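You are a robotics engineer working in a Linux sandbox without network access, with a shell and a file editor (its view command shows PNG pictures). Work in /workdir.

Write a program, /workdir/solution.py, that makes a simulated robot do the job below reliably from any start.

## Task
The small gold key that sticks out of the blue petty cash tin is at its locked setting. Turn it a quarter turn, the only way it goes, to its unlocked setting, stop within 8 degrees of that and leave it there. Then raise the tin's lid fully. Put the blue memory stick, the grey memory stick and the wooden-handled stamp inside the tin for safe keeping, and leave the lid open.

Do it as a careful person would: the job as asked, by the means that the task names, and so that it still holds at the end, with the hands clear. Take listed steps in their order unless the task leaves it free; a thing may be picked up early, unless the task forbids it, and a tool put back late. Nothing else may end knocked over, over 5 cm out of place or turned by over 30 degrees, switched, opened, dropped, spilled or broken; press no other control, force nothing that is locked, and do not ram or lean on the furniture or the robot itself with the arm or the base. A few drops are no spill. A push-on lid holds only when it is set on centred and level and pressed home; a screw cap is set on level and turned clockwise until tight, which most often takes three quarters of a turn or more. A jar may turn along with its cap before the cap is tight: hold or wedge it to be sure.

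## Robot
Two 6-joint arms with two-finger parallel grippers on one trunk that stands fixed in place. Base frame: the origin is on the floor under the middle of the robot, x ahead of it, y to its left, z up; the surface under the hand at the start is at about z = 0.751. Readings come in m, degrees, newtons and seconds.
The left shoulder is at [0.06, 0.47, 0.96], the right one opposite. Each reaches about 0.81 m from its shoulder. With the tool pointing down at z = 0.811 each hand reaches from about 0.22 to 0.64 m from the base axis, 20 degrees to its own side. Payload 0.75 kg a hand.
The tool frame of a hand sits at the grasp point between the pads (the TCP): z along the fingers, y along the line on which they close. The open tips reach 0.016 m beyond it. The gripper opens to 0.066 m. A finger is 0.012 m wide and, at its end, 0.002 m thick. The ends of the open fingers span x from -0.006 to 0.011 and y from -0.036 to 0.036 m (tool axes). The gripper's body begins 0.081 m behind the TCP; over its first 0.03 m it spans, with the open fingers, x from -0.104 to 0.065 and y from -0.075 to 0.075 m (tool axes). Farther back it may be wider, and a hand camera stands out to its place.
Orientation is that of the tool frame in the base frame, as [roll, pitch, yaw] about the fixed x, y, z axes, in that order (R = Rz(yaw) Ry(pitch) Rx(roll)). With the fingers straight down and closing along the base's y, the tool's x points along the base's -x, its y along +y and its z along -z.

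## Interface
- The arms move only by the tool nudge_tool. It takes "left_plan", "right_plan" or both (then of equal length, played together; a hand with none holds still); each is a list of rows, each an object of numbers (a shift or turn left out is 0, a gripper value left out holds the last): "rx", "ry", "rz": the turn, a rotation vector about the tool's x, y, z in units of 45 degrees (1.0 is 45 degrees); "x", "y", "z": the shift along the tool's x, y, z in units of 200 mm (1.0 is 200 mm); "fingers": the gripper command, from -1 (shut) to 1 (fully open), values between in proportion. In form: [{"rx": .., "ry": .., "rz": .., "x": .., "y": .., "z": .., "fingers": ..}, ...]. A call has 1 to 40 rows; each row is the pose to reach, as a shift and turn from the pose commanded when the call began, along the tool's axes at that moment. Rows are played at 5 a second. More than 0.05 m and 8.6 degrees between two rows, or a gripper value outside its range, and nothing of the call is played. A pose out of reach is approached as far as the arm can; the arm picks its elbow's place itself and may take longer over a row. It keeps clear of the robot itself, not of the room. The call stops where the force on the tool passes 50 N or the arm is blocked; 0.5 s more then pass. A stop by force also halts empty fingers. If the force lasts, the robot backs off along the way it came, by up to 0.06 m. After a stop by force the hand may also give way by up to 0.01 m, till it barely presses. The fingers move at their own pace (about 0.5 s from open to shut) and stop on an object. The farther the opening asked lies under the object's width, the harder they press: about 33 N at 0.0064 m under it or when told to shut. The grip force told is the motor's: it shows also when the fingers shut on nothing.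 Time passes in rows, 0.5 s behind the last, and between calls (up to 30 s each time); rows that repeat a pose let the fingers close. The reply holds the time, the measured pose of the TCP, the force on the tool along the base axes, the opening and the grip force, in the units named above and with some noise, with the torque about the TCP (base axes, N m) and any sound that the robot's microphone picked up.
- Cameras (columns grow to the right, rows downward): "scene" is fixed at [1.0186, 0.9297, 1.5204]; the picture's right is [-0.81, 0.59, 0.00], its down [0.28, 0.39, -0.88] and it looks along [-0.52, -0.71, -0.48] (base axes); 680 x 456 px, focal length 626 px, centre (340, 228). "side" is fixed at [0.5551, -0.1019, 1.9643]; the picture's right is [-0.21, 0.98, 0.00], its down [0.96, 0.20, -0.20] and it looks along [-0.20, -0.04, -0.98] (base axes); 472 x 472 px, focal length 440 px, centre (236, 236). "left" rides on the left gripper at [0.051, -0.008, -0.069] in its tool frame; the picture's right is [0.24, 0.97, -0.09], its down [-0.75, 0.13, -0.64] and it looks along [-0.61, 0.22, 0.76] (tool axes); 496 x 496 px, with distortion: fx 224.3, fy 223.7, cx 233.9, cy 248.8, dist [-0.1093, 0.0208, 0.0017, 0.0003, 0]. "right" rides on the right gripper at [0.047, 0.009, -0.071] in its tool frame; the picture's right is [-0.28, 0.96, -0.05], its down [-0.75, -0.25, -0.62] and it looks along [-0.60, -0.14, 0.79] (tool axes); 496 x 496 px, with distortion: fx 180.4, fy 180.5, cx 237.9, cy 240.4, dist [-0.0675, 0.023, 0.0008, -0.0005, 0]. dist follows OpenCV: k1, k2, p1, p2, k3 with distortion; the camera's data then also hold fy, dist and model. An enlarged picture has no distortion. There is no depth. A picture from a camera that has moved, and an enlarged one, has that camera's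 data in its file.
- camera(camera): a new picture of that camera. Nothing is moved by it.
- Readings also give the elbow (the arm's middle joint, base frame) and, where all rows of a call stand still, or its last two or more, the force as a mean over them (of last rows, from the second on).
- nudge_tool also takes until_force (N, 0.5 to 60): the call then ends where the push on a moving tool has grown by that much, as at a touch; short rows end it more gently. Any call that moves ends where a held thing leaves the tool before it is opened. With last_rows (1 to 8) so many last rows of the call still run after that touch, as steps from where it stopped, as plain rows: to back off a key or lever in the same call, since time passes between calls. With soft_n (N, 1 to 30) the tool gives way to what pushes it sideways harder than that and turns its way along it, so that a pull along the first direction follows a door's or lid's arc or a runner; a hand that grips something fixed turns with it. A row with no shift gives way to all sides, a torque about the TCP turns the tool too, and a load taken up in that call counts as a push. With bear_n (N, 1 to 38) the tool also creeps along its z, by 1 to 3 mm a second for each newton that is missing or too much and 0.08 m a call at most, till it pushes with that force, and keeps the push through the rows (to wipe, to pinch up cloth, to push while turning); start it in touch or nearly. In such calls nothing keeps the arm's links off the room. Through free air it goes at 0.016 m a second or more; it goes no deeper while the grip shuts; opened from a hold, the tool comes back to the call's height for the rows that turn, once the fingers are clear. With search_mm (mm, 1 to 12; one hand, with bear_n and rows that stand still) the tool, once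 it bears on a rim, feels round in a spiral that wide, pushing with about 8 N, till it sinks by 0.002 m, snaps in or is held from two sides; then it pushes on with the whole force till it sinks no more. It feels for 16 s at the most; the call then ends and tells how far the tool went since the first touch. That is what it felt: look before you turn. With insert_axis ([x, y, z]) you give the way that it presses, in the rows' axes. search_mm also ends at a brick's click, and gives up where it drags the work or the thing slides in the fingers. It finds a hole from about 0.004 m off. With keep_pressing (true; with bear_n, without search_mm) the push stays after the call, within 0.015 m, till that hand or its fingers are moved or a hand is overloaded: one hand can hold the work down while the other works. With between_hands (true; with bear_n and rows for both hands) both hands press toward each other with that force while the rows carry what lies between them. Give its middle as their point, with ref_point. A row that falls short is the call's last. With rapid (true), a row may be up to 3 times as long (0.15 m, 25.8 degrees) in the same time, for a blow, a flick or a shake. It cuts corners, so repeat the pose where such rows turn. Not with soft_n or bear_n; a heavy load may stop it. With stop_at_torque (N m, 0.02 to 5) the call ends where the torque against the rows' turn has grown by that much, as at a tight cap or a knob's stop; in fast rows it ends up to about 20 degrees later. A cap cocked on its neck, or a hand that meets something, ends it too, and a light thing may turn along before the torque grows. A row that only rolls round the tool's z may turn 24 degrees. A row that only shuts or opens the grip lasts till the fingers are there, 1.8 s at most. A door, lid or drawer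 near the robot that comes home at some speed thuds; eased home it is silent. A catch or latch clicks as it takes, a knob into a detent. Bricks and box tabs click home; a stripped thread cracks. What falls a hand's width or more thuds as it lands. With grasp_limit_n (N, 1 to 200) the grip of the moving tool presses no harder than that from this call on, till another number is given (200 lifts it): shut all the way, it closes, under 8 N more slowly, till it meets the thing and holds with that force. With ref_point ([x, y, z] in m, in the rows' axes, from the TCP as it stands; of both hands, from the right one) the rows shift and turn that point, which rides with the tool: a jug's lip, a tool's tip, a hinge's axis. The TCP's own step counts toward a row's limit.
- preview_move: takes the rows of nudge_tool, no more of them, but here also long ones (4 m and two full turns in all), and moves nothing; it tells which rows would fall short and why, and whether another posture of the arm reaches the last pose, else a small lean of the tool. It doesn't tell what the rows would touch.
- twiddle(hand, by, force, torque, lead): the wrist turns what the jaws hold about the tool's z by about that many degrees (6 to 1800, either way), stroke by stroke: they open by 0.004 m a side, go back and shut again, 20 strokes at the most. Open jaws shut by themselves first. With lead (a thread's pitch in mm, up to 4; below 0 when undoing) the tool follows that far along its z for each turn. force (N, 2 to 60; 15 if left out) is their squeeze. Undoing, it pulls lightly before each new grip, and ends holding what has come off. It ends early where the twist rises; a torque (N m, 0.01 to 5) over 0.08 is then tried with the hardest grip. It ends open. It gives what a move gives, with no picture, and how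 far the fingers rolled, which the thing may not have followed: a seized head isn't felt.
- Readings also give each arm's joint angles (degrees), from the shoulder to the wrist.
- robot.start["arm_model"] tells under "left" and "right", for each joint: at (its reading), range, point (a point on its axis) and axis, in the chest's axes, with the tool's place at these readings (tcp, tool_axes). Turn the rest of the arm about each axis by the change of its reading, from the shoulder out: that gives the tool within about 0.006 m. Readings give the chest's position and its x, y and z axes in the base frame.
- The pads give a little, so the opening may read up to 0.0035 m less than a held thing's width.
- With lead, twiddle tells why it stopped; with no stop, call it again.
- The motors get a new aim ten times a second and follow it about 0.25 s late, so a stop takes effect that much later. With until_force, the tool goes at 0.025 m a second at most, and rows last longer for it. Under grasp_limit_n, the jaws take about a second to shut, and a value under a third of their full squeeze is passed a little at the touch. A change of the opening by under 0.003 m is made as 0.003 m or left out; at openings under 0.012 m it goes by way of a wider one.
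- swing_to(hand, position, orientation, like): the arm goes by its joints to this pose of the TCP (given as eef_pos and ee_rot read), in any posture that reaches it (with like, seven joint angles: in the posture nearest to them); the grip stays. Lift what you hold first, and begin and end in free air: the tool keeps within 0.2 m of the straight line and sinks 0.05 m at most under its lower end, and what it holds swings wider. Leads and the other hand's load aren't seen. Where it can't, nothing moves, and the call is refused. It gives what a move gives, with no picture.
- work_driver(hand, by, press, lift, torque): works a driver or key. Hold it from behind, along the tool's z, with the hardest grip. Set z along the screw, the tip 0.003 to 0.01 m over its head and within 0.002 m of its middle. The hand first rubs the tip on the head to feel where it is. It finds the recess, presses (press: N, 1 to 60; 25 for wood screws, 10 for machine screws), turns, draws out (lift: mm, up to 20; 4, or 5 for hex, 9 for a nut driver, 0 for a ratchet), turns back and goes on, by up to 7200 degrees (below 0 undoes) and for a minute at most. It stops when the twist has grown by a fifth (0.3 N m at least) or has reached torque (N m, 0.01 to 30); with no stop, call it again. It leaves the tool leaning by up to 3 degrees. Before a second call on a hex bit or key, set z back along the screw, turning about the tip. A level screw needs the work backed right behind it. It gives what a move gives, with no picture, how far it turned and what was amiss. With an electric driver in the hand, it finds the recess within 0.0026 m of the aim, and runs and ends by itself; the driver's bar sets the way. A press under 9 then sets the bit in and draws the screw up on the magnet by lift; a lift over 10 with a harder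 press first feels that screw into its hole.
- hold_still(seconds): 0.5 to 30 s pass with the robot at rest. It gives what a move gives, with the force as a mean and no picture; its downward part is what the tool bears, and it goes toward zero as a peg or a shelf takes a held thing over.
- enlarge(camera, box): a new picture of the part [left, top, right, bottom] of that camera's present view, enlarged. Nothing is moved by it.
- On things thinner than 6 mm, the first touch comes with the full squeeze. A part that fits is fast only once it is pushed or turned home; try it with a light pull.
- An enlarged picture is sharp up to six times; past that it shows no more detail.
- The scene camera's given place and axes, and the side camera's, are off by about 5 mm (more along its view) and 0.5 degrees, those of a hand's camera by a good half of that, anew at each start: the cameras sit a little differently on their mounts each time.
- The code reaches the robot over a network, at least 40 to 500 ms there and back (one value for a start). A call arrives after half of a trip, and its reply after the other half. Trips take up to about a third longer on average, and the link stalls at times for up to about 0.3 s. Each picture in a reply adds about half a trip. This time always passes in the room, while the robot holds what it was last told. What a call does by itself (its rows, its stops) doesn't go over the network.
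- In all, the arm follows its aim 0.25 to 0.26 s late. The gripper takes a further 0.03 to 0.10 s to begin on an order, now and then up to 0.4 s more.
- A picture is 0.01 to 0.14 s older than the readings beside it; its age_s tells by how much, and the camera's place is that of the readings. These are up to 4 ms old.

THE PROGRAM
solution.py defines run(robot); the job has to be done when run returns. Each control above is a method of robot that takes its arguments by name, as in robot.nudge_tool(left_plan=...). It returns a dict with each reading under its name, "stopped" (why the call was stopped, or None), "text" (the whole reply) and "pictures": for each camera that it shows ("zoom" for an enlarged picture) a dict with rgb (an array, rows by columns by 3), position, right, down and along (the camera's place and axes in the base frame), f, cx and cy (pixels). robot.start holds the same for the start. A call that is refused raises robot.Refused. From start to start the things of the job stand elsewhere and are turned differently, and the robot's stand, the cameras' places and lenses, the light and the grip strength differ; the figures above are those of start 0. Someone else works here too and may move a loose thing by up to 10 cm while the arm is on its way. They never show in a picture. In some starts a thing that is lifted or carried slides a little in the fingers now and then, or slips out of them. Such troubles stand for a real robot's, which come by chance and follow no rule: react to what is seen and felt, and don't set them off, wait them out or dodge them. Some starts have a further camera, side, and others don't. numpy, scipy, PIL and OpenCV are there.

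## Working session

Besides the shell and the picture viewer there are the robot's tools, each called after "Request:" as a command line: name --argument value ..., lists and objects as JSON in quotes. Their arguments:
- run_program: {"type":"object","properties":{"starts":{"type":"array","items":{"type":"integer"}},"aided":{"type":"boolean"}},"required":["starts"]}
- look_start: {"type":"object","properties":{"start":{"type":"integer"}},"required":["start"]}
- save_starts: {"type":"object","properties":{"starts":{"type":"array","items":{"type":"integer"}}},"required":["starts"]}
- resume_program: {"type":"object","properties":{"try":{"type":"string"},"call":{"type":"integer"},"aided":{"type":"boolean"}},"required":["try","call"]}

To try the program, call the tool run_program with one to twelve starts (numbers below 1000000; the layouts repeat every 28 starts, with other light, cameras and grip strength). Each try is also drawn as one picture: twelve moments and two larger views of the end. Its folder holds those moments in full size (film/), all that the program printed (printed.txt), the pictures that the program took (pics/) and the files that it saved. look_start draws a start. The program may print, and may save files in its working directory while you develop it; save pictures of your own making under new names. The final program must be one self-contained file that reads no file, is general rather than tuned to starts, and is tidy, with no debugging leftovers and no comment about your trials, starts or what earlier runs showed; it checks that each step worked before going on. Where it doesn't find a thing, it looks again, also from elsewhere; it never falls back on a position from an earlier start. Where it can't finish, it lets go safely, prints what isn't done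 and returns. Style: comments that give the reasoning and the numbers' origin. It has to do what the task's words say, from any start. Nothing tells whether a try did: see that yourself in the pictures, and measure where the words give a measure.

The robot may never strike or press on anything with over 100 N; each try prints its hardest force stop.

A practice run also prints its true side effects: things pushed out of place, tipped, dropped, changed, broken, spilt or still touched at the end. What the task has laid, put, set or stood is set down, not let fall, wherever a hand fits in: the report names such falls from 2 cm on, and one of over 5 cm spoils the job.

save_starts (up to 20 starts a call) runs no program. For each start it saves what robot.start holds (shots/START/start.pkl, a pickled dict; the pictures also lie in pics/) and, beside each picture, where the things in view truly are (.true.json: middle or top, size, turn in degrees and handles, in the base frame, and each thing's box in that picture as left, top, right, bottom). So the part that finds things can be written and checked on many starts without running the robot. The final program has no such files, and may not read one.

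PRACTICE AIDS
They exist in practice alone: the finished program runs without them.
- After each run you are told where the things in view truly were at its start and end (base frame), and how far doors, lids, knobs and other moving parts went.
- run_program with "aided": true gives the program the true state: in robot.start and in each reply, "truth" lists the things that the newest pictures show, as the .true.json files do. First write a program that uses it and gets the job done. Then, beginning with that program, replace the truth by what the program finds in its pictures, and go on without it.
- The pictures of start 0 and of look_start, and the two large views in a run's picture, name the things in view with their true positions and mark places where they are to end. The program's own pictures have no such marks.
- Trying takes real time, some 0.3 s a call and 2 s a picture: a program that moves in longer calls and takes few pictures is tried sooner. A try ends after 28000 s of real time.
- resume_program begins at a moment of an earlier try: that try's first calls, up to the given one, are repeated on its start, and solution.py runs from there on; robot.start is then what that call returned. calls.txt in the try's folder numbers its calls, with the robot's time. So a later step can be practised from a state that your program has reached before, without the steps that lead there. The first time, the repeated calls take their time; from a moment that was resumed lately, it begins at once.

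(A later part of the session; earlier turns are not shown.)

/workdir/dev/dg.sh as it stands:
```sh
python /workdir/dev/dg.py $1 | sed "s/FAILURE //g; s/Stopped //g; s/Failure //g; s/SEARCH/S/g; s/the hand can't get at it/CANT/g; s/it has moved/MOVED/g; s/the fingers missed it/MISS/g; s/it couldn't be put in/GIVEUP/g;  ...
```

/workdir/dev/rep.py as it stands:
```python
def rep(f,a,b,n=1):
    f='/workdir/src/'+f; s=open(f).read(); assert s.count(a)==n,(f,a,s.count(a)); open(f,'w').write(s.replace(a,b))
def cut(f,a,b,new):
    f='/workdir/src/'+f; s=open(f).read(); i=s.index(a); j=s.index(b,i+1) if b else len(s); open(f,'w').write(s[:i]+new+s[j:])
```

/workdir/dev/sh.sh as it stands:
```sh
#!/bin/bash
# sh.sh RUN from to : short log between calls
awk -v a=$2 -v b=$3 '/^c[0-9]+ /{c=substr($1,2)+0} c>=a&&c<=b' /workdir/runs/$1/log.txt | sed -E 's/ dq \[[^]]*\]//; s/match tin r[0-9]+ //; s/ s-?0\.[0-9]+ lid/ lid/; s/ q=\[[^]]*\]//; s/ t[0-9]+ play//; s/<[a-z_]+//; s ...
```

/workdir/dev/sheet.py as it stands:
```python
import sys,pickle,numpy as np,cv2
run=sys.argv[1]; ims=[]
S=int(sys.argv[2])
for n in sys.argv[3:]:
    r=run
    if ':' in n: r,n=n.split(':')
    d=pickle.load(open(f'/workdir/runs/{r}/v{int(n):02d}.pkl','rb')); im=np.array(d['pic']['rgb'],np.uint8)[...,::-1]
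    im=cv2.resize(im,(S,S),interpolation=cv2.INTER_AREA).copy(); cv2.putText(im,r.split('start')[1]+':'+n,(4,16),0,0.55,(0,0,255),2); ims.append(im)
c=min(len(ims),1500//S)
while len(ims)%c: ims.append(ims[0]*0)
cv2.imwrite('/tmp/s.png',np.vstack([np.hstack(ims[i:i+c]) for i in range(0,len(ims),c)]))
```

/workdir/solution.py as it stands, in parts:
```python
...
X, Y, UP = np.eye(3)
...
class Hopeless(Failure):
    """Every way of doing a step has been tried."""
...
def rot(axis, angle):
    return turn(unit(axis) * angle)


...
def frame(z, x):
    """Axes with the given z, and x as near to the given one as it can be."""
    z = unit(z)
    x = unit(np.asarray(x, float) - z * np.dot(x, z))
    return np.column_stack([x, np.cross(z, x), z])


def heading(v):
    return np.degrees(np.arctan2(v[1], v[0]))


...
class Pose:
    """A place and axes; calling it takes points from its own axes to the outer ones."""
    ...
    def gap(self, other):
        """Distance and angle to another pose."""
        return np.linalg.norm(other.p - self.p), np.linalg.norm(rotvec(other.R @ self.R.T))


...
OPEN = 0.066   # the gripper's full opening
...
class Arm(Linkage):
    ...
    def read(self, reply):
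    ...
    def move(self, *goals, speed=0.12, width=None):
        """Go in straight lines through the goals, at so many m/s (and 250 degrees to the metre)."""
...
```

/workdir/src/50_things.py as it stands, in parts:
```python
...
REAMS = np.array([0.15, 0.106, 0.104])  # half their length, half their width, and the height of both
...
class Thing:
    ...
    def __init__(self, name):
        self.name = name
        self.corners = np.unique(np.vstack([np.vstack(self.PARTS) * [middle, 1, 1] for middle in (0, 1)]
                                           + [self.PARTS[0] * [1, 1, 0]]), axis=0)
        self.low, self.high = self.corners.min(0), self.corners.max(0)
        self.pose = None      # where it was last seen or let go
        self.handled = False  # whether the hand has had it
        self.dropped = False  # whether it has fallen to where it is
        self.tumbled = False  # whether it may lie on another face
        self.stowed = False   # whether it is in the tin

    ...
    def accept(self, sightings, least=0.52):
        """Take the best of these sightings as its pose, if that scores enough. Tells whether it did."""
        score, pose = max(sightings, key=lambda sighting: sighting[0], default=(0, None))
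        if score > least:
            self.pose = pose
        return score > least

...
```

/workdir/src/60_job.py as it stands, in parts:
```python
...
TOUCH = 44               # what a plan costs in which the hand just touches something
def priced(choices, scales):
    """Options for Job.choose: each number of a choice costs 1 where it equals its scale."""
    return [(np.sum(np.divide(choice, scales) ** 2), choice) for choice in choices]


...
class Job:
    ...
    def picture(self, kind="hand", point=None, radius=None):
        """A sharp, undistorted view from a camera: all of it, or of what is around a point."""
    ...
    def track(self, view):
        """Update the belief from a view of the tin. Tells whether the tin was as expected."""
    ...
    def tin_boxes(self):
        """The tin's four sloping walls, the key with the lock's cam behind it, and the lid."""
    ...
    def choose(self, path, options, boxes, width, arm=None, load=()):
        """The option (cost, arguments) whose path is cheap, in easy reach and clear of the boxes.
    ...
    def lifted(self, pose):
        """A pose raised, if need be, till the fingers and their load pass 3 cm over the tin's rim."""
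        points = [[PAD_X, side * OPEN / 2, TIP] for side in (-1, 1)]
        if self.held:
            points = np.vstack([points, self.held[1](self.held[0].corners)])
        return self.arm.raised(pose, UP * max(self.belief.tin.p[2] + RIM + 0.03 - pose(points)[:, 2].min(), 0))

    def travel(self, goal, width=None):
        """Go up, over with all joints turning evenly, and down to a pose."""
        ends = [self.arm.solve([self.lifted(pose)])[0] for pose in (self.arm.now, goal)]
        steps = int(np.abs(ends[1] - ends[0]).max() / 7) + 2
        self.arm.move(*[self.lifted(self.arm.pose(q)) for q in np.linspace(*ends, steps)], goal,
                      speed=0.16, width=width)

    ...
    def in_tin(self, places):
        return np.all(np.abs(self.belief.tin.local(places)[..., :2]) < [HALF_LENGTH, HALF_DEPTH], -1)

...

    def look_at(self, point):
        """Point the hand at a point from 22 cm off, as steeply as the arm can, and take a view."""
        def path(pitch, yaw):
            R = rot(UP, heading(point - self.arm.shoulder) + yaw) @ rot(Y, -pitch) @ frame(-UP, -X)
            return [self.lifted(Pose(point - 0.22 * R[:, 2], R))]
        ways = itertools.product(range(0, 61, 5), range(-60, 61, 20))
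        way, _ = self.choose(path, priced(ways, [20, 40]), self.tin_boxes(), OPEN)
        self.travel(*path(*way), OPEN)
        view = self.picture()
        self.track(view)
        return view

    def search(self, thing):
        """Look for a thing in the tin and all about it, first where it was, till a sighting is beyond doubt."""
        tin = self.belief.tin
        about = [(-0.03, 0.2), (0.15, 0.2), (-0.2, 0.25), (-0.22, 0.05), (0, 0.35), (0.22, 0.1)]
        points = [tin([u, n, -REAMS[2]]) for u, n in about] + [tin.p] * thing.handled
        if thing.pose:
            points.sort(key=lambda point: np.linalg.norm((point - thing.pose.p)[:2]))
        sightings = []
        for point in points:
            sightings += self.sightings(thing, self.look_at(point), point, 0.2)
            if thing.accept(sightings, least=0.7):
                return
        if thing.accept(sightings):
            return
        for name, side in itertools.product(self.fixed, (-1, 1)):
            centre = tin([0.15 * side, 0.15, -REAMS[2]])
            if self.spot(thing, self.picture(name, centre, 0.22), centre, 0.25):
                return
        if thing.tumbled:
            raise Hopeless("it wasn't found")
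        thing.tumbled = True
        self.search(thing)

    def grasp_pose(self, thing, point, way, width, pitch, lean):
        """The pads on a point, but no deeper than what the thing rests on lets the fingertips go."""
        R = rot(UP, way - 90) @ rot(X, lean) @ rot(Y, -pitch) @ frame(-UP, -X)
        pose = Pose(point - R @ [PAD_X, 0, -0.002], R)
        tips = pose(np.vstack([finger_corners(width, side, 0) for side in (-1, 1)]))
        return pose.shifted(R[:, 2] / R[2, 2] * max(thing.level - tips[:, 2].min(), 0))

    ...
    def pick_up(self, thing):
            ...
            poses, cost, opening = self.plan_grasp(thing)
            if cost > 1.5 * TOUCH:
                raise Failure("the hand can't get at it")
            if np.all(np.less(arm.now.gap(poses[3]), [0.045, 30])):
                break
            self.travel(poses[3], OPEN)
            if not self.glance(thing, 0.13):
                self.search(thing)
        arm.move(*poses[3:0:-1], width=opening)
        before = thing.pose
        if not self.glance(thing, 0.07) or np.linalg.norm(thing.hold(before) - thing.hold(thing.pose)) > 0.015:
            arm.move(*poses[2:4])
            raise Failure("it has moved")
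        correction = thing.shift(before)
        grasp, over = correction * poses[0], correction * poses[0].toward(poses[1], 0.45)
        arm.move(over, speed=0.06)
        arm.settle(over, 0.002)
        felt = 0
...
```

```bash
cd /workdir && sh dev/sh.sh 051_start46 139 158 | grep -v "^q=" | cut -c1-175; sh dev/sh.sh 051_start0 116 134 | grep "spot g" | cut -c1-175; python dev/sheet.py 051_start46 300 32 33 38 39
```

```text
c139 grip (0.03,) w=0.0301 p=[ 0.3674 -0.2797 0.955 ] F=[ 6. 4. -6.]
c140 travel n=12 p=[ 0.306 -0.21 0.977] err=[ 0.3 -1.5 0.6] 0.4d F=[-8. -7. -6.] w=0.0659
c141 PIC v34 hand look_at
spot stamp False sc [] TRUE [ 0.404 -0.314 0.771] z0 0.754 yaw -119.0 tilt 89
c142 travel n=12 p=[ 0.479 -0.244 0.98 ] err=[-0.2 0.4 4.2] 0.5d F=[-16. -8. -5.] w=0.0659
c143 PIC v35 hand look_at
spot stamp False sc [0.7] TRUE [ 0.404 -0.314 0.771] z0 0.754 yaw -119.0 tilt 89
c144 travel n=12 p=[ 0.304 -0.409 0.975] err=[ 1.5 0.7 -0.9] 0.4d F=[14. 3. 3.] w=0.0659
c145 PIC v36 hand look_at
spot stamp False sc [] TRUE [ 0.404 -0.314 0.771] z0 0.754 yaw -119.0 tilt 89
c146 travel n=13 p=[ 0.524 -0.439 1.082] err=[-1.6 1.8 2.1] 0.5d F=[-14. -1. -9.] w=0.0659
c147 PIC v37 hand look_at
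spot stamp False sc [] TRUE [ 0.404 -0.314 0.771] z0 0.754 yaw -119.0 tilt 89
c148 travel n=15 p=[ 0.483 -0.105 0.981] err=[ 1.4 -0.2 6.3] 0.6d F=[-19. -18. -9.] w=0.0659
c149 PIC v38 hand look_at
spot stamp False sc [] TRUE [ 0.404 -0.314 0.771] z0 0.754 yaw -119.0 tilt 89
c150 travel n=9 p=[ 0.607 -0.25 0.963] err=[ 1.2 -0.2 -5.7] 0.4d F=[13. 6. 1.] w=0.0659
c151 PIC v39 hand look_at
spot stamp False sc [] TRUE [ 0.404 -0.314 0.771] z0 0.754 yaw -119.0 tilt 89
c152 travel n=6 p=[ 0.663 -0.338 0.969] err=[-0.2 0.5 5.9] 0.5d F=[-26. -5. -7.] w=0.0659
c153 PIC v40 hand look_at
spot stamp False sc [] TRUE [ 0.404 -0.314 0.771] z0 0.754 yaw -119.0 tilt 89
spot stamp True [ 0.395 -0.311 0.775] z0 0.759 yaw 62 up 0.0 sc [] TRUE [ 0.404 -0.314 0.771] z0 0.754 yaw -119.0 tilt 89
grasp stamp cost 48.9 open 0.057 [ 0.415 -0.318 0.782] z[ 0.41 -0.59 -0.69] y[ 0.67 0.71 -0.21]
c154 travel n=19 p=[ 0.416 -0.318 0.882] err=[ 1. 0.4 -0.4] 0.2d F=[2. 3. 5.] w=0.0659
c155 PIC v41 hand glance
spot stamp True [ 0.397 -0.313 0.775] z0 0.759 yaw 60 up 0.0 sc [0.83] TRUE [ 0.404 -0.314 0.771] z0 0.754 yaw -119.0 tilt 89
grasp stamp cost 62.7 open 0.057 [ 0.416 -0.321 0.782] z[ 0.39 -0.61 -0.69] y[ 0.7 0.69 -0.21]
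!! nudge_tool stopped in row 5 (right hand): the force on the tool passed its limit at 62 N (the readings are from after the stop); the commanded pose is now the measured one 
FAILURE Stopped stopped in row 5 (right hand): the force on the tool passed its limit at 62 N (the readings are from after the stop); the commanded pose is now the measured on
c158 travel n=19 p=[ 0.305 -0.209 0.972] err=[ 0.6 -0.4 -4.2] 0.4d F=[ 1. 1. -4.] w=0.0659
spot grey False sc [0.37, 0.39, 0.37] TRUE [0.696 0.011 0.755] z0 0.751 yaw 16.0 tilt 90
spot grey False sc [0.42, 0.41, 0.36, 0.44, 0.38, 0.39] TRUE [0.696 0.011 0.755] z0 0.751 yaw 16.0 tilt 90
spot grey False sc [] TRUE [0.696 0.011 0.755] z0 0.751 yaw 16.0 tilt 90
spot grey False sc [] TRUE [0.696 0.011 0.755] z0 0.751 yaw 16.0 tilt 90
spot grey False sc [0.49, 0.47] TRUE [0.696 0.011 0.755] z0 0.751 yaw 16.0 tilt 90
spot grey False sc [] TRUE [0.696 0.011 0.755] z0 0.751 yaw 16.0 tilt 90
spot grey False sc [0.36, 0.36] TRUE [0.696 0.011 0.755] z0 0.751 yaw 16.0 tilt 90
spot grey False sc [] TRUE [0.696 0.011 0.755] z0 0.751 yaw 16.0 tilt 90
spot grey True [0.278 0.357 0.751] z0 0.747 yaw -175 up 1.0 sc [0.69] TRUE [0.696 0.011 0.755] z0 0.751 yaw 16.0 tilt 90
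spot grey False sc [] TRUE [0.696 0.011 0.755] z0 0.751 yaw 16.0 tilt 90
```

View /tmp/s.png

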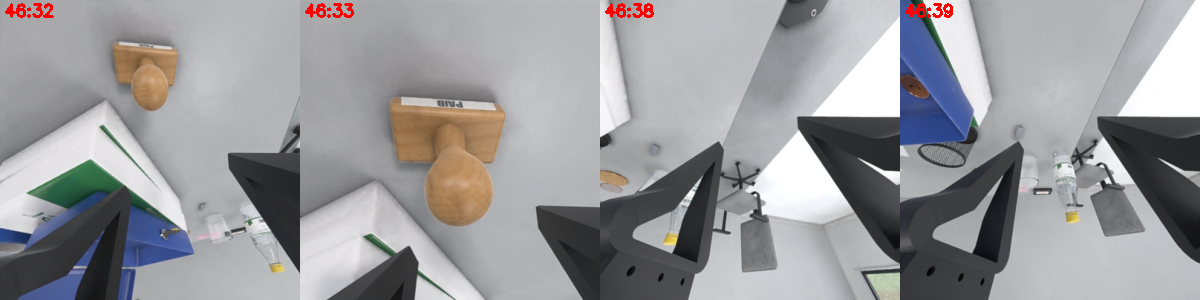

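```bash
cd /workdir && python - <<'E'
exec(open('dev/rep.py').read())
cut('60_job.py',"    def look_at(self, point):","    def grasp_pose",'''    def look_at(self, point):
        """Take a view from high over a point, which then shows just above the fingers."""
        def path(pitch, yaw):
            R = rot(UP, heading(point - self.arm.shoulder) + yaw) @ rot(Y, -pitch) @ frame(-UP, -X)
            return [self.lifted(Pose(point - R @ [-0.07, 0, 0.21], R))]
        ways = itertools.product(range(0, 51, 5), range(-60, 61, 20))
        way, _ = self.choose(path, priced(ways, [15, 40]), self.tin_boxes(), OPEN)
        self.travel(*path(*way), OPEN)
        view = self.picture()
        self.track(view)
        return view

    def views_about(self, thing):
        """Views in and all about the tin, each with its centre, beginning where a thing last was."""
        tin = self.belief.tin
        about = [(-0.03, 0.2), (0.15, 0.2), (-0.2, 0.25), (-0.22, 0.05), (0, 0.35), (0.22, 0.1)]
        points = [tin([u, n, -REAMS[2]]) for u, n in about] + [tin.p] * thing.handled
        if thing.pose:
            points += [np.r_[thing.pose.p[:2], self.desk]] * (not self.in_tin(thing.pose.p))
            points.sort(key=lambda point: np.linalg.norm((point - thing.pose.p)[:2]))
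        for point in points:
            yield self.look_at(point), point
        for name, side in itertools.product(self.fixed, (-1, 1)):
            point = tin([0.15 * side, 0.15, -REAMS[2]])
            yield self.picture(name, point, 0.22), point

    def search(self, thing):
        """Look for a thing till a sighting is beyond doubt. One that has led nowhere before counts less."""
        sightings = []
        for view, centre in self.views_about(thing):
            sightings += [(score - 0.1 * sum(pose.gap(lead)[0] < 0.025 for lead in thing.leads), pose)
                          for score, pose in self.sightings(thing, view, centre, 0.22)]
            if thing.accept(sightings, least=0.7):
                break
        if thing.accept(sightings):
            thing.leads.append(thing.pose)
        elif thing.tumbled:
            raise Hopeless("it wasn't found")
        else:
            thing.tumbled = True
            self.search(thing)

''')
rep('50_things.py',"        self.handled = False","        self.leads = []       # where earlier searches have put it\n        self.handled = False")
rep('60_job.py',"        arm.move(*poses[3:0:-1], width=opening)\n","        arm.move(*poses[3:0:-1], width=opening, speed=0.12 if cost < TOUCH / 2 else 0.05)\n")
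E
cat src/*.py dev/hooks.py > solution.py; python -c "import solution"; OMP_NUM_THREADS=1 timeout 560 python dev/t_plan.py | sed -E 's/ o[0-9]+ p-?[0-9]+ l-?[0-9]+ y-?[0-9]+ r-?[0-9]+//g; s/ \[[^]]*\] t[0-9]+ [0-9]+s//g' | paste - - | cut -c1-200
```

```text
0 l key0 0s | blue c0 > c2 | grey c0 > c3 | stam c0 > c0	1 l key0 0s | blue c0 > c2 | grey c1 > c17 | stam c0 > c1
2 l key0 0s | blue c0 > c1 | grey c0 > c2 | stam c0 > c1	3 l key0 0s | blue c1 > c2 | grey c0 > c4 | stam c0 > c0
4 l key0 0s | blue c2 > c0 | grey c0 > c2 | stam c0 > c0	5 l key0 0s | blue c3 > c1 | grey c2 > c2 | stam c0 > c0
6 l key0 0s | blue c0 > c2 | grey c0 > c3 | stam c0 > c0	7 l key0 0s | blue c3 > c2 | grey c0 > c2 | stam c0 > c0
8 l key0 0s | blue c1 > c2 | grey c3 > c13 | stam c0 > c1	9 l key0 0s | blue c5 > c1 | grey c1 > c1 | stam c0 > c0
10 l key0 0s | blue c4 > c2 | grey c1 > c5 | stam c0 > c0	11 l key0 0s | blue c2 > c2 | grey c1 > c3 | stam c0 > c0
12 l key2(12, 0) 0s | blue c2 > c1 | grey c1 > c1 | stam c0 > c0	13 l key0 0s | blue c3 > c1 | grey c0 > c7 | stam c0 > c0
14 l key0 0s | blue c0 > c1 | grey c1 > c13 | stam c0 > c0	15 l key9(0, -2) 1s | blue c1 > c2 | grey c1 > c8 | stam c0 > c0
16 l key0 0s | blue c3 > c1 | grey c2 > c5 | stam c0 > c0	17 l key0 0s | blue c2 > c2 | grey c2 > c20 | stam c0 > c2
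18 r key54(0, 9) 0s | blue c2 > c1 | grey c9 > c2 | stam c0 > c0	19 l key0 0s | blue c4 > c2 | grey c2 > c4 | stam c0 > c0
20 l key0 0s | blue c0 > c1 | grey c0 > c3 | stam c0 > c1	21 l key0 0s | blue c0 > c1 | grey c1 > c2 | stam c0 > c1
22 l key0 0s | blue c4 > c2 | grey c1 > c4 | stam c0 > c1	23 l key0 0s | blue c2 > c1 | grey c3 > c2 | stam c0 > c1
24 l key0 0s | blue c13 > c2 | grey c13 > c7 | stam c0 > c0	25 l key0 0s | blue c2 > c9 | grey c2 > c14 | stam c0 > c0
26 l key0 0s | blue c5 > c1 | grey c2 > c4 | stam c0 > c1	27 r key0 0s | blue c2 > c1 | grey c0 > c1 | stam c0 > c0
```

Request:
run_program --starts '[112,113,114,115,116,117,118,119,120,121]'

```text
start 112: the program ran to its end; ended at 195 s after 119 calls; force stops 0; side effects: none; picture: runs/052_start112/film.png
truly, at the start (base frame, m): petty cash tin lock middle [0.529, 0.09, 0.889], turned to 0.0 degrees (shut 0.0, open 90.0); petty cash tin lid middle [0.535, 0.02, 0.931], turned to -0.0 degrees (shut 0.0, open 105.0); backup memory stick middle [0.429, 0.224, 0.755], turned 93.0 degrees; archive memory stick middle [0.678, 0.212, 0.755], turned 91.0 degrees; petty cash tin middle [0.535, 0.017, 0.881], turned -174.0 degrees; paid stamp middle [0.303, 0.22, 0.79], turned 86.0 degrees; laptop lid middle [0.553, -0.583, 0.876], turned to 116.3 degrees (shut 0.0, open 116.0); petty cash key middle [0.527, 0.108, 0.888], turned -174.0 degrees
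truly, at the end (base frame, m): petty cash tin lock middle [0.534, 0.083, 0.887], turned to 90.0 degrees (shut 0.0, open 90.0); petty cash tin lid middle [0.546, -0.12, 0.989], turned to 105.0 degrees (shut 0.0, open 105.0); backup memory stick middle [0.557, -0.006, 0.865], turned 67.0 degrees; archive memory stick middle [0.527, -0.024, 0.865], turned 46.0 degrees; petty cash tin middle [0.537, 0.01, 0.881], turned -176.0 degrees; paid stamp middle [0.464, 0.003, 0.9], turned 72.0 degrees; petty cash key middle [0.531, 0.101, 0.888], turned 5.0 degrees; coin middle [0.49, -0.016, 0.86], turned -160.0 degrees; ream of paper middle [0.533, 0.002, 0.829], turned -175.0 degrees; coin middle [0.61, -0.012, 0.86], turned 59.0 degrees; lid middle [0.819, 0.279, 0.961], turned 144.0 degrees; ream of paper middle [0.533, 0.002, 0.777], turned -177.0 degrees; laptop lid middle [0.553, -0.583, 0.876], turned to 116.3 degrees (shut 0.0, open 116.0); water bottle middle [0.819, 0.279, 0.857], turned 144.0 degrees
truly, parts that move: petty cash tin lock turns from 0 (shut) to 90 (open) degrees: 0 at the start, 0 to 90 on the way, 90 at the end; petty cash tin lid turns from 0 (shut) to 105 (open) degrees: -0 at the start, -0 to 105 on the way, 105 at the end; laptop lid turns from 0 (shut) to 116 (open) degrees: 116.3 at the start, 116.3 to 116.3 on the way, 116.3 at the end; calculator equals key slides from 0 (shut) to 2 (open) mm: -0 at the start, -0 to -0 on the way, -0 at the end

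start 113: the program ran to its end; ended at 189 s after 114 calls; force stops 0; side effects: none; picture: runs/052_start113/film.png
truly, at the start (base frame, m): petty cash tin lock middle [0.512, 0.062, 0.89], turned to 0.0 degrees (shut 0.0, open 90.0); petty cash tin lid middle [0.515, -0.008, 0.931], turned to -0.0 degrees (shut 0.0, open 105.0); backup memory stick middle [0.41, 0.175, 0.755], turned 91.0 degrees; archive memory stick middle [0.685, 0.189, 0.755], turned 92.0 degrees; petty cash tin middle [0.516, -0.011, 0.882], turned -177.0 degrees; paid stamp middle [0.331, 0.243, 0.79], turned -130.0 degrees; laptop lid middle [0.508, -0.612, 0.877], turned to 116.3 degrees (shut 0.0, open 116.0); petty cash key middle [0.51, 0.08, 0.888], turned -177.0 degrees
truly, at the end (base frame, m): petty cash tin lock middle [0.511, 0.061, 0.887], turned to 90.0 degrees (shut 0.0, open 90.0); petty cash tin lid middle [0.52, -0.143, 0.989], turned to 105.0 degrees (shut 0.0, open 105.0); backup memory stick middle [0.531, -0.011, 0.863], turned -94.0 degrees; cash box top [0.513, -0.013, 0.859], turned -177.0 degrees; archive memory stick middle [0.501, -0.047, 0.865], turned 44.0 degrees; petty cash tin middle [0.513, -0.013, 0.882], turned -177.0 degrees; paid stamp middle [0.442, -0.02, 0.9], turned -86.0 degrees; petty cash key middle [0.508, 0.078, 0.888], turned 10.0 degrees; coin middle [0.51, -0.038, 0.86], turned 152.0 degrees; coin middle [0.555, -0.032, 0.86], turned 105.0 degrees; coin middle [0.587, -0.035, 0.86], turned 58.0 degrees; ream of paper middle [0.525, -0.026, 0.829], turned -179.0 degrees; laptop lid middle [0.508, -0.612, 0.877], turned to 116.3 degrees (shut 0.0, open 116.0); ream of paper middle [0.525, -0.026, 0.777],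 turned 179.0 degrees; lid middle [0.841, 0.251, 0.961], turned 66.0 degrees
truly, parts that move: petty cash tin lock turns from 0 (shut) to 90 (open) degrees: 0 at the start, 0 to 90 on the way, 90 at the end; petty cash tin lid turns from 0 (shut) to 105 (open) degrees: -0 at the start, -0 to 105 on the way, 105 at the end; laptop lid turns from 0 (shut) to 116 (open) degrees: 116.3 at the start, 116.3 to 116.3 on the way, 116.3 at the end; calculator divide key slides from 0 (shut) to 2 (open) mm: -0 at the start, -0 to -0 on the way, -0 at the end; calculator power-off key slides from 0 (shut) to 2 (open) mm: -0 at the start, -0 to -0 on the way, -0 at the end; calculator times key slides from 0 (shut) to 2 (open) mm: -0 at the start, -0 to -0 on the way, -0 at the end

start 114: the program ran to its end; ended at 162 s after 115 calls; force stops 0; side effects: none; picture: runs/052_start114/film.png
truly, at the start (base frame, m): petty cash tin lock middle [0.485, 0.078, 0.893], turned to 0.0 degrees (shut 0.0, open 90.0); petty cash tin lid middle [0.495, 0.008, 0.935], turned to -0.0 degrees (shut 0.0, open 105.0); backup memory stick middle [0.394, 0.199, 0.759], turned 100.0 degrees; archive memory stick middle [0.674, 0.212, 0.759], turned 100.0 degrees; petty cash tin middle [0.496, 0.005, 0.885], turned -171.0 degrees; paid stamp middle [0.292, 0.097, 0.794], turned -113.0 degrees; petty cash key middle [0.482, 0.095, 0.892], turned -171.0 degrees; laptop lid middle [0.56, -0.597, 0.88], turned to 116.3 degrees (shut 0.0, open 116.0)
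truly, at the end (base frame, m): petty cash tin lock middle [0.488, 0.075, 0.891], turned to 90.0 degrees (shut 0.0, open 90.0); petty cash tin lid middle [0.514, -0.126, 0.993], turned to 105.0 degrees (shut 0.0, open 105.0); backup memory stick middle [0.498, -0.013, 0.868], turned 65.0 degrees; cash box top [0.496, 0.002, 0.863], turned -172.0 degrees; archive memory stick middle [0.549, -0.011, 0.869], turned 65.0 degrees; petty cash tin middle [0.496, 0.002, 0.885], turned -172.0 degrees; paid stamp middle [0.423, -0.01, 0.904], turned -110.0 degrees; petty cash key middle [0.483, 0.092, 0.892], turned 14.0 degrees; coin middle [0.453, 0.022, 0.864], turned -31.0 degrees; coin middle [0.529, 0.032, 0.864], turned -125.0 degrees; coin middle [0.452, -0.026, 0.864], turned -156.0 degrees; coin middle [0.572, -0.014, 0.864], turned 63.0 degrees; ream of paper middle [0.509, -0.014, 0.833], turned -172.0 degrees; ream of paper middle [0.509, -0.014, 0.781], turned -174.0 degrees; laptop lid middle [0.56, -0.597, 0.88], turned to 116.3 degrees (shut 0.0, open 116.0); lid middle [0.838, 0.272, 0.965], turned 100.0 degrees
truly, parts that move: petty cash tin lock turns from 0 (shut) to 90 (open) degrees: 0 at the start, 0 to 90 on the way, 90 at the end; petty cash tin lid turns from 0 (shut) to 105 (open) degrees: -0 at the start, -0 to 105 on the way, 105 at the end; laptop lid turns from 0 (shut) to 116 (open) degrees: 116.3 at the start, 116.3 to 116.3 on the way, 116.3 at the end; calculator divide key slides from 0 (shut) to 2 (open) mm: -0 at the start, -0 to -0 on the way, -0 at the end; calculator power-off key slides from 0 (shut) to 2 (open) mm: -0 at the start, -0 to -0 on the way, -0 at the end; calculator times key slides from 0 (shut) to 2 (open) mm: -0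 at the start, -0 to -0 on the way, -0 at the end; calculator root key slides from 0 (shut) to 2 (open) mm: -0 at the start, -0 to -0 on the way, -0 at the end

start 115: the program ran to its end; ended at 184 s after 109 calls; force stops 0; side effects: none; picture: runs/052_start115/film.png
truly, at the start (base frame, m): petty cash tin lock middle [0.49, 0.058, 0.883], turned to 0.0 degrees (shut 0.0, open 90.0); petty cash tin lid middle [0.483, -0.013, 0.925], turned to -0.0 degrees (shut 0.0, open 105.0); backup memory stick middle [0.396, 0.155, 0.748], turned 82.0 degrees; archive memory stick middle [0.671, 0.159, 0.748], turned 83.0 degrees; petty cash tin middle [0.483, -0.015, 0.875], turned 175.0 degrees; paid stamp middle [0.282, 0.218, 0.783], turned 108.0 degrees; laptop lid middle [0.463, -0.632, 0.87], turned to 116.3 degrees (shut 0.0, open 116.0); petty cash key middle [0.49, 0.076, 0.881], turned 175.0 degrees
truly, at the end (base frame, m): petty cash tin lock middle [0.489, 0.056, 0.881], turned to 90.0 degrees (shut 0.0, open 90.0); petty cash tin lid middle [0.47, -0.146, 0.983], turned to 105.0 degrees (shut 0.0, open 105.0); backup memory stick middle [0.48, -0.027, 0.858], turned -134.0 degrees; archive memory stick middle [0.522, -0.019, 0.857], turned 65.0 degrees; petty cash tin middle [0.481, -0.017, 0.875], turned 175.0 degrees; paid stamp middle [0.408, -0.013, 0.894], turned 69.0 degrees; petty cash key middle [0.489, 0.074, 0.881], turned 7.0 degrees; lid middle [0.808, 0.222, 0.954], turned 83.0 degrees; ream of paper middle [0.493, -0.047, 0.822], turned -180.0 degrees; laptop lid middle [0.463, -0.632, 0.87], turned to 116.3 degrees (shut 0.0, open 116.0); ream of paper middle [0.493, -0.047, 0.77], turned 178.0 degrees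; water bottle middle [0.808, 0.222, 0.851], turned 83.0 degrees
truly, parts that move: petty cash tin lock turns from 0 (shut) to 90 (open) degrees: 0 at the start, 0 to 90 on the way, 90 at the end; petty cash tin lid turns from 0 (shut) to 105 (open) degrees: -0 at the start, -0 to 105 on the way, 105 at the end; laptop lid turns from 0 (shut) to 116 (open) degrees: 116.3 at the start, 116.3 to 116.3 on the way, 116.3 at the end

start 116: the program ran to its end; ended at 204 s after 112 calls; force stops 0; side effects: none; picture: runs/052_start116/film.png
truly, at the start (base frame, m): petty cash tin lock middle [0.492, 0.186, 0.887], turned to 0.0 degrees (shut 0.0, open 90.0); petty cash tin lid middle [0.541, 0.134, 0.929], turned to -0.0 degrees (shut 0.0, open 105.0); backup memory stick middle [0.377, 0.2, 0.752], turned 135.0 degrees; archive memory stick middle [0.574, 0.389, 0.752], turned 127.0 degrees; petty cash tin middle [0.543, 0.132, 0.879], turned -136.0 degrees; paid stamp middle [0.313, 0.13, 0.787], turned 101.0 degrees; petty cash key middle [0.48, 0.198, 0.885], turned -136.0 degrees
truly, at the end (base frame, m): petty cash tin lock middle [0.494, 0.186, 0.885], turned to 87.2 degrees (shut 0.0, open 90.0); petty cash tin lid middle [0.634, 0.038, 0.987], turned to 105.0 degrees (shut 0.0, open 105.0); backup memory stick middle [0.535, 0.118, 0.862], turned -129.0 degrees; archive memory stick middle [0.556, 0.141, 0.86], turned 54.0 degrees; petty cash tin middle [0.544, 0.131, 0.879], turned -136.0 degrees; paid stamp middle [0.489, 0.079, 0.897], turned 95.0 degrees; petty cash key middle [0.481, 0.197, 0.885], turned 43.0 degrees; coin middle [0.525, 0.082, 0.858], turned -120.0 degrees; coin middle [0.56, 0.109, 0.858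], turned -167.0 degrees; coin middle [0.589, 0.145, 0.858], turned 146.0 degrees; coin middle [0.614, 0.162, 0.858], turned 99.0 degrees; ream of paper middle [0.584, 0.12, 0.826], turned -138.0 degrees; lid middle [0.637, 0.546, 0.958], turned 90.0 degrees; ream of paper middle [0.583, 0.12, 0.774], turned -140.0 degrees
truly, parts that move: petty cash tin lock turns from 0 (shut) to 90 (open) degrees: 0 at the start, 0 to 90 on the way, 87.2 at the end; petty cash tin lid turns from 0 (shut) to 105 (open) degrees: -0 at the start, -0 to 105 on the way, 105 at the end

start 117: the program ran to its end; ended at 198 s after 115 calls; force stops 0; side effects: none; picture: runs/052_start117/film.png
truly, at the start (base frame, m): petty cash tin lock middle [0.517, 0.149, 0.884], turned to 0.0 degrees (shut 0.0, open 90.0); petty cash tin lid middle [0.51, 0.078, 0.926], turned to -0.0 degrees (shut 0.0, open 105.0); backup memory stick middle [0.415, 0.241, 0.749], turned 83.0 degrees; archive memory stick middle [0.68, 0.233, 0.749], turned 84.0 degrees; petty cash tin middle [0.509, 0.076, 0.876], turned 175.0 degrees; paid stamp middle [0.328, 0.358, 0.784], turned -164.0 degrees; laptop lid middle [0.484, -0.526, 0.871], turned to 116.3 degrees (shut 0.0, open 116.0); petty cash key middle [0.518, 0.167, 0.882], turned 175.0 degrees; ream of paper middle [0.509, 0.059, 0.823], turned -180.0 degrees
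truly, at the end (base frame, m): petty cash tin lock middle [0.517, 0.145, 0.882], turned to 90.0 degrees (shut 0.0, open 90.0); petty cash tin lid middle [0.496, -0.057, 0.984], turned to 105.0 degrees (shut 0.0, open 105.0); backup memory stick middle [0.511, 0.056, 0.86], turned 58.0 degrees; archive memory stick middle [0.555, 0.064, 0.859], turned 72.0 degrees; petty cash tin middle [0.509, 0.072, 0.876], turned 175.0 degrees; paid stamp middle [0.438, 0.074, 0.895], turned -115.0 degrees; petty cash key middle [0.517, 0.163, 0.882], turned -4.0 degrees; laptop lid middle [0.484, -0.526, 0.871], turned to 116.3 degrees (shut 0.0, open 116.0); ream of paper middle [0.509, 0.059, 0.823], turned -180.0 degrees; lid middle [0.843, 0.352, 0.955], turned 83.0 degrees; ream of paper middle [0.509, 0.06, 0.771], turned 178.0 degrees; water bottle middle [0.843, 0.352, 0.852], turned 83.0 degrees
truly, parts that move: petty cash tin lock turns from 0 (shut) to 90 (open) degrees: 0 at the start, 0 to 90 on the way, 90 at the end; petty cash tin lid turns from 0 (shut) to 105 (open) degrees: -0 at the start, -0 to 105 on the way, 105 at the end; laptop lid turns from 0 (shut) to 116 (open) degrees: 116.3 at the start, 116.3 to 116.3 on the way, 116.3 at the end; calculator divide key slides from 0 (shut) to 2 (open) mm: -0 at the start, -0 to -0 on the way, -0 at the end; calculator power-off key slides from 0 (shut) to 2 (open) mm: -0 at the start, -0 to -0 on the way, -0 at the end; calculator times key slides from 0 (shut) to 2 (open) mm: -0 at the start, -0 to -0 on the way, -0 at the end; calculator root key slides from 0 (shut) to 2 (open) mm: -0 at the start, -0 to -0 on the way, -0 at the end

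start 118: the program ran to its end; ended at 203 s after 123 calls; force stops 0; side effects: none; picture: runs/052_start118/film.png
truly, at the start (base frame, m): petty cash tin lock middle [0.463, 0.047, 0.883], turned to 0.0 degrees (shut 0.0, open 90.0); petty cash tin lid middle [0.468, -0.023, 0.925], turned to -0.0 degrees (shut 0.0, open 105.0); backup memory stick middle [0.391, 0.168, 0.748], turned 91.0 degrees; archive memory stick middle [0.649, 0.16, 0.748], turned 86.0 degrees; petty cash tin middle [0.469, -0.026, 0.875], turned -175.0 degrees; paid stamp middle [0.271, 0.179, 0.783], turned -94.0 degrees; petty cash key middle [0.46, 0.065, 0.881], turned -175.0 degrees; laptop lid middle [0.475, -0.644, 0.87], turned to 116.3 degrees (shut 0.0, open 116.0)
truly, at the end (base frame, m): petty cash tin lock middle [0.463, 0.038, 0.88], turned to 90.0 degrees (shut 0.0, open 90.0); petty cash tin lid middle [0.478, -0.165, 0.983], turned to 105.0 degrees (shut 0.0, open 105.0); backup memory stick middle [0.469, -0.051, 0.858], turned -125.0 degrees; cash box top [0.467, -0.035, 0.852], turned -175.0 degrees; archive memory stick middle [0.535, -0.063, 0.858], turned 58.0 degrees; petty cash tin middle [0.467, -0.035, 0.875], turned -175.0 degrees; paid stamp middle [0.397, -0.045, 0.893], turned -115.0 degrees; petty cash key middle [0.46, 0.055, 0.881], turned 13.0 degrees; coin middle [0.375, -0.016, 0.853], turned 15.0 degrees; coin middle [0.42, -0.062, 0.853], turned -158.0 degrees; coin middle [0.51, -0.054, 0.853], turned 108.0 degrees; coin middle [0.542, -0.056, 0.853], turned 60.0 degrees; ream of paper middle [0.486, -0.058, 0.822], turned -178.0 degrees; laptop lid middle [0.475, -0.644, 0.87], turned to 116.3 degrees (shut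 0.0, open 116.0); ream of paper middle [0.486, -0.058, 0.77], turned 180.0 degrees; lid middle [0.808, 0.227, 0.954], turned 59.0 degrees
truly, parts that move: petty cash tin lock turns from 0 (shut) to 90 (open) degrees: 0 at the start, 0 to 90 on the way, 90 at the end; petty cash tin lid turns from 0 (shut) to 105 (open) degrees: -0 at the start, -0 to 105 on the way, 105 at the end; laptop lid turns from 0 (shut) to 116 (open) degrees: 116.3 at the start, 116.3 to 116.3 on the way, 116.3 at the end; calculator power-off key slides from 0 (shut) to 2 (open) mm: -0 at the start, -0 to -0 on the way, -0 at the end

start 119: the program ran to its end; ended at 182 s after 115 calls; force stops 0; side effects: none; picture: runs/052_start119/film.png
truly, at the start (base frame, m): petty cash tin lock middle [0.413, 0.045, 0.881], turned to 0.0 degrees (shut 0.0, open 90.0); petty cash tin lid middle [0.408, -0.026, 0.923], turned to -0.0 degrees (shut 0.0, open 105.0); backup memory stick middle [0.314, 0.128, 0.746], turned 90.0 degrees; archive memory stick middle [0.591, 0.155, 0.746], turned 91.0 degrees; petty cash tin middle [0.408, -0.029, 0.873], turned 177.0 degrees; paid stamp middle [0.321, 0.222, 0.781], turned -170.0 degrees; petty cash key middle [0.413, 0.062, 0.879], turned 177.0 degrees; laptop lid middle [0.394, -0.637, 0.868], turned to 116.3 degrees (shut 0.0, open 116.0); ream of paper middle [0.417, -0.051, 0.82], turned -179.0 degrees
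truly, at the end (base frame, m): petty cash tin lock middle [0.413, 0.038, 0.879], turned to 90.0 degrees (shut 0.0, open 90.0); petty cash tin lid middle [0.4, -0.165, 0.981], turned to 105.0 degrees (shut 0.0, open 105.0); backup memory stick middle [0.419, -0.035, 0.856], turned 34.0 degrees; archive memory stick middle [0.467, -0.044, 0.856], turned 54.0 degrees; petty cash tin middle [0.407, -0.035, 0.873], turned 177.0 degrees; paid stamp middle [0.348, -0.031, 0.892], turned 125.0 degrees; petty cash key middle [0.412, 0.056, 0.879], turned 2.0 degrees; coin middle [0.402, -0.062, 0.851], turned 146.0 degrees; coin middle [0.447, -0.06, 0.851], turned 99.0 degrees; laptop lid middle [0.394, -0.637, 0.868], turned to 116.3 degrees (shut 0.0, open 116.0); ream of paper middle [0.417, -0.052, 0.82], turned -179.0 degrees; ream of paper middle [0.417, -0.051, 0.768], turned 179.0 degrees; lid middle [0.769, 0.191, 0.952], turned 115.0 degrees
truly, parts that move: petty cash tin lock turns from 0 (shut) to 90 (open) degrees: 0 at the start, 0 to 90 on the way, 90 at the end; petty cash tin lid turns from 0 (shut) to 105 (open) degrees: -0 at the start, -0 to 105 on the way, 105 at the end; laptop lid turns from 0 (shut) to 116 (open) degrees: 116.3 at the start, 116.3 to 116.3 on the way, 116.3 at the end

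start 120: the program ran to its end; ended at 198 s after 129 calls; force stops 0; side effects: none; picture: runs/052_start120/film.png
truly, at the start (base frame, m): petty cash tin lock middle [0.479, 0.048, 0.879], turned to 0.0 degrees (shut 0.0, open 90.0); petty cash tin lid middle [0.475, -0.023, 0.921], turned to -0.0 degrees (shut 0.0, open 105.0); backup memory stick middle [0.37, 0.161, 0.745], turned 85.0 degrees; archive memory stick middle [0.652, 0.122, 0.745], turned 91.0 degrees; petty cash tin middle [0.475, -0.025, 0.871], turned 178.0 degrees; paid stamp middle [0.313, 0.235, 0.78], turned -57.0 degrees; petty cash key middle [0.479, 0.066, 0.877], turned 178.0 degrees; ream of paper middle [0.474, -0.055, 0.819], turned 180.0 degrees
truly, at the end (base frame, m): petty cash tin lock middle [0.477, 0.055, 0.877], turned to 90.0 degrees (shut 0.0, open 90.0); petty cash tin lid middle [0.454, -0.147, 0.979], turned to 105.0 degrees (shut 0.0, open 105.0); backup memory stick middle [0.472, -0.017, 0.853], turned 61.0 degrees; cash box top [0.468, -0.018, 0.849], turned 174.0 degrees; archive memory stick middle [0.471, -0.051, 0.854], turned 67.0 degrees; petty cash tin middle [0.468, -0.018, 0.871], turned 174.0 degrees; paid stamp middle [0.395, -0.01, 0.889], turned -117.0 degrees; petty cash key middle [0.477, 0.073, 0.877], turned -6.0 degrees; coin middle [0.385, 0.031, 0.85], turned 3.0 degrees; coin middle [0.506, 0.006, 0.85], turned -139.0 degrees; coin middle [0.551, 0.004, 0.85], turned 174.0 degrees; coin middle [0.415, -0.027, 0.85], turned -172.0 degrees; coin middle [0.382, -0.03, 0.85], turned -123.0 degrees; coin middle [0.456, -0.044, 0.85], turned 142.0 degrees; coin middle [0.506, -0.042, 0.85], turned 95.0 degrees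; coin middle [0.536, -0.051, 0.85], turned 48.0 degrees
truly, parts that move: petty cash tin lock turns from 0 (shut) to 90 (open) degrees: 0 at the start, 0 to 90 on the way, 90 at the end; petty cash tin lid turns from 0 (shut) to 105 (open) degrees: -0 at the start, -0 to 105 on the way, 105 at the end; calculator power-off key slides from 0 (shut) to 2 (open) mm: -0 at the start, -0 to -0 on the way, -0 at the end; calculator times key slides from 0 (shut) to 2 (open) mm: -0 at the start, -0 to -0 on the way, -0 at the end

start 121: the program ran to its end; ended at 178 s after 111 calls; force stops 0; side effects: none; picture: runs/052_start121/film.png
truly, at the start (base frame, m): petty cash tin lock middle [0.438, 0.062, 0.881], turned to 0.0 degrees (shut 0.0, open 90.0); petty cash tin lid middle [0.442, -0.009, 0.923], turned to -0.0 degrees (shut 0.0, open 105.0); backup memory stick middle [0.355, 0.141, 0.746], turned 93.0 degrees; archive memory stick middle [0.606, 0.174, 0.746], turned 92.0 degrees; petty cash tin middle [0.442, -0.011, 0.873], turned -177.0 degrees; paid stamp middle [0.304, 0.214, 0.781], turned 108.0 degrees; petty cash key middle [0.437, 0.08, 0.879], turned -177.0 degrees; laptop lid middle [0.496, -0.616, 0.868], turned to 116.3 degrees (shut 0.0, open 116.0)
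truly, at the end (base frame, m): petty cash tin lock middle [0.437, 0.059, 0.879], turned to 88.4 degrees (shut 0.0, open 90.0); petty cash tin lid middle [0.447, -0.144, 0.981], turned to 105.0 degrees (shut 0.0, open 105.0); backup memory stick middle [0.446, -0.016, 0.856], turned -147.0 degrees; archive memory stick middle [0.432, -0.051, 0.857], turned 38.0 degrees; petty cash tin middle [0.44, -0.014, 0.873], turned -177.0 degrees; paid stamp middle [0.368, -0.038, 0.891], turned 127.0 degrees; petty cash key middle [0.434, 0.077, 0.879], turned 12.0 degrees; ream of paper middle [0.457, -0.032, 0.82], turned -173.0 degrees; laptop lid middle [0.496, -0.616, 0.868], turned to 116.3 degrees (shut 0.0, open 116.0); lid middle [0.751, 0.247, 0.952], turned 115.0 degrees; ream of paper middle [0.457, -0.032, 0.768], turned -175.0 degrees; water bottle middle [0.751, 0.247, 0.849], turned 115.0 degrees
truly, parts that move: petty cash tin lock turns from 0 (shut) to 90 (open) degrees: 0 at the start, 0 to 90 on the way, 88.4 at the end; petty cash tin lid turns from 0 (shut) to 105 (open) degrees: -0 at the start, -0 to 105 on the way, 105 at the end; laptop lid turns from 0 (shut) to 116 (open) degrees: 116.3 at the start, 116.3 to 116.3 on the way, 116.3 at the end; calculator power-off key slides from 0 (shut) to 2 (open) mm: -0 at the start, -0 to -0 on the way, -0 at the end
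```

```bash
cd /workdir && rm -rf dev/src_bak7 && cp -r src dev/src_bak7; sh dev/dg.sh 052 | sed 's/\/None//g; s/ END.*//'
```

```text
start112 lowq(c2,0.43) K2 T.25 K6 T-.05 K46 T.32 K102 L9 w12 b0 b0 w17 P2 g2 g0 w17 P2 s0 s0 w27 P0 K96
start113 lowq(c2,0.45) K5 T-.03 K50 T.25 K101 L8 w13 b1 b0 w17 P3 S g9 g1 w17 P3 s0 s0 w28 P0 K100
start114 K6 T.03 K47 T.30 K102 L9 w12 b0 b0 w17 P1 g2 g0 w17 P2 s0 s0 w27 P0 K100
start115 K1 T-.03 K45 T.37 K101 L8 w13 b1 b1 w17 P1 g6 g1 w17 P4 s0 s0 w27 P0 K100
start116 K4 T-.12 K50 T.33 K102 L8 w12 b2 b1 w17 P0 g1 g0 w17 P2 s0 s0 w28 P1 K95
start117 K5 T-.06 K53 T.24 K101 L9 w12 b4 b3 w18 P1 g6 g2 w18 P2 S s0 s0 w28 P0 K99
start118 K1 T.26 K2 T-.07 K55 T.31 K102 L7 w12 b1 b0 w17 P1 S g2 g0 w17 P3 s0 s0 w29 P0 K101
start119 K2 T-.08 K45 T.28 K101 L10 w12 b3 b3 w17 P2 g9 g0 w17 P1 s0 s0 w26 P0 S K101
start120 K1 T.21 K6 T-.01 K53 T.32 K102 L8 w14 b1 b0 w17 P1 g4 g4 w18 P6 S s0 s0 w28 P0 K66 T.34 K102
start121 K14 T-.04 K44 T.32 K102 L8 w13 b2 b5 b3 w17 P1 g5 g0 w17 P2 s0 s0 w28 P0 K100
```

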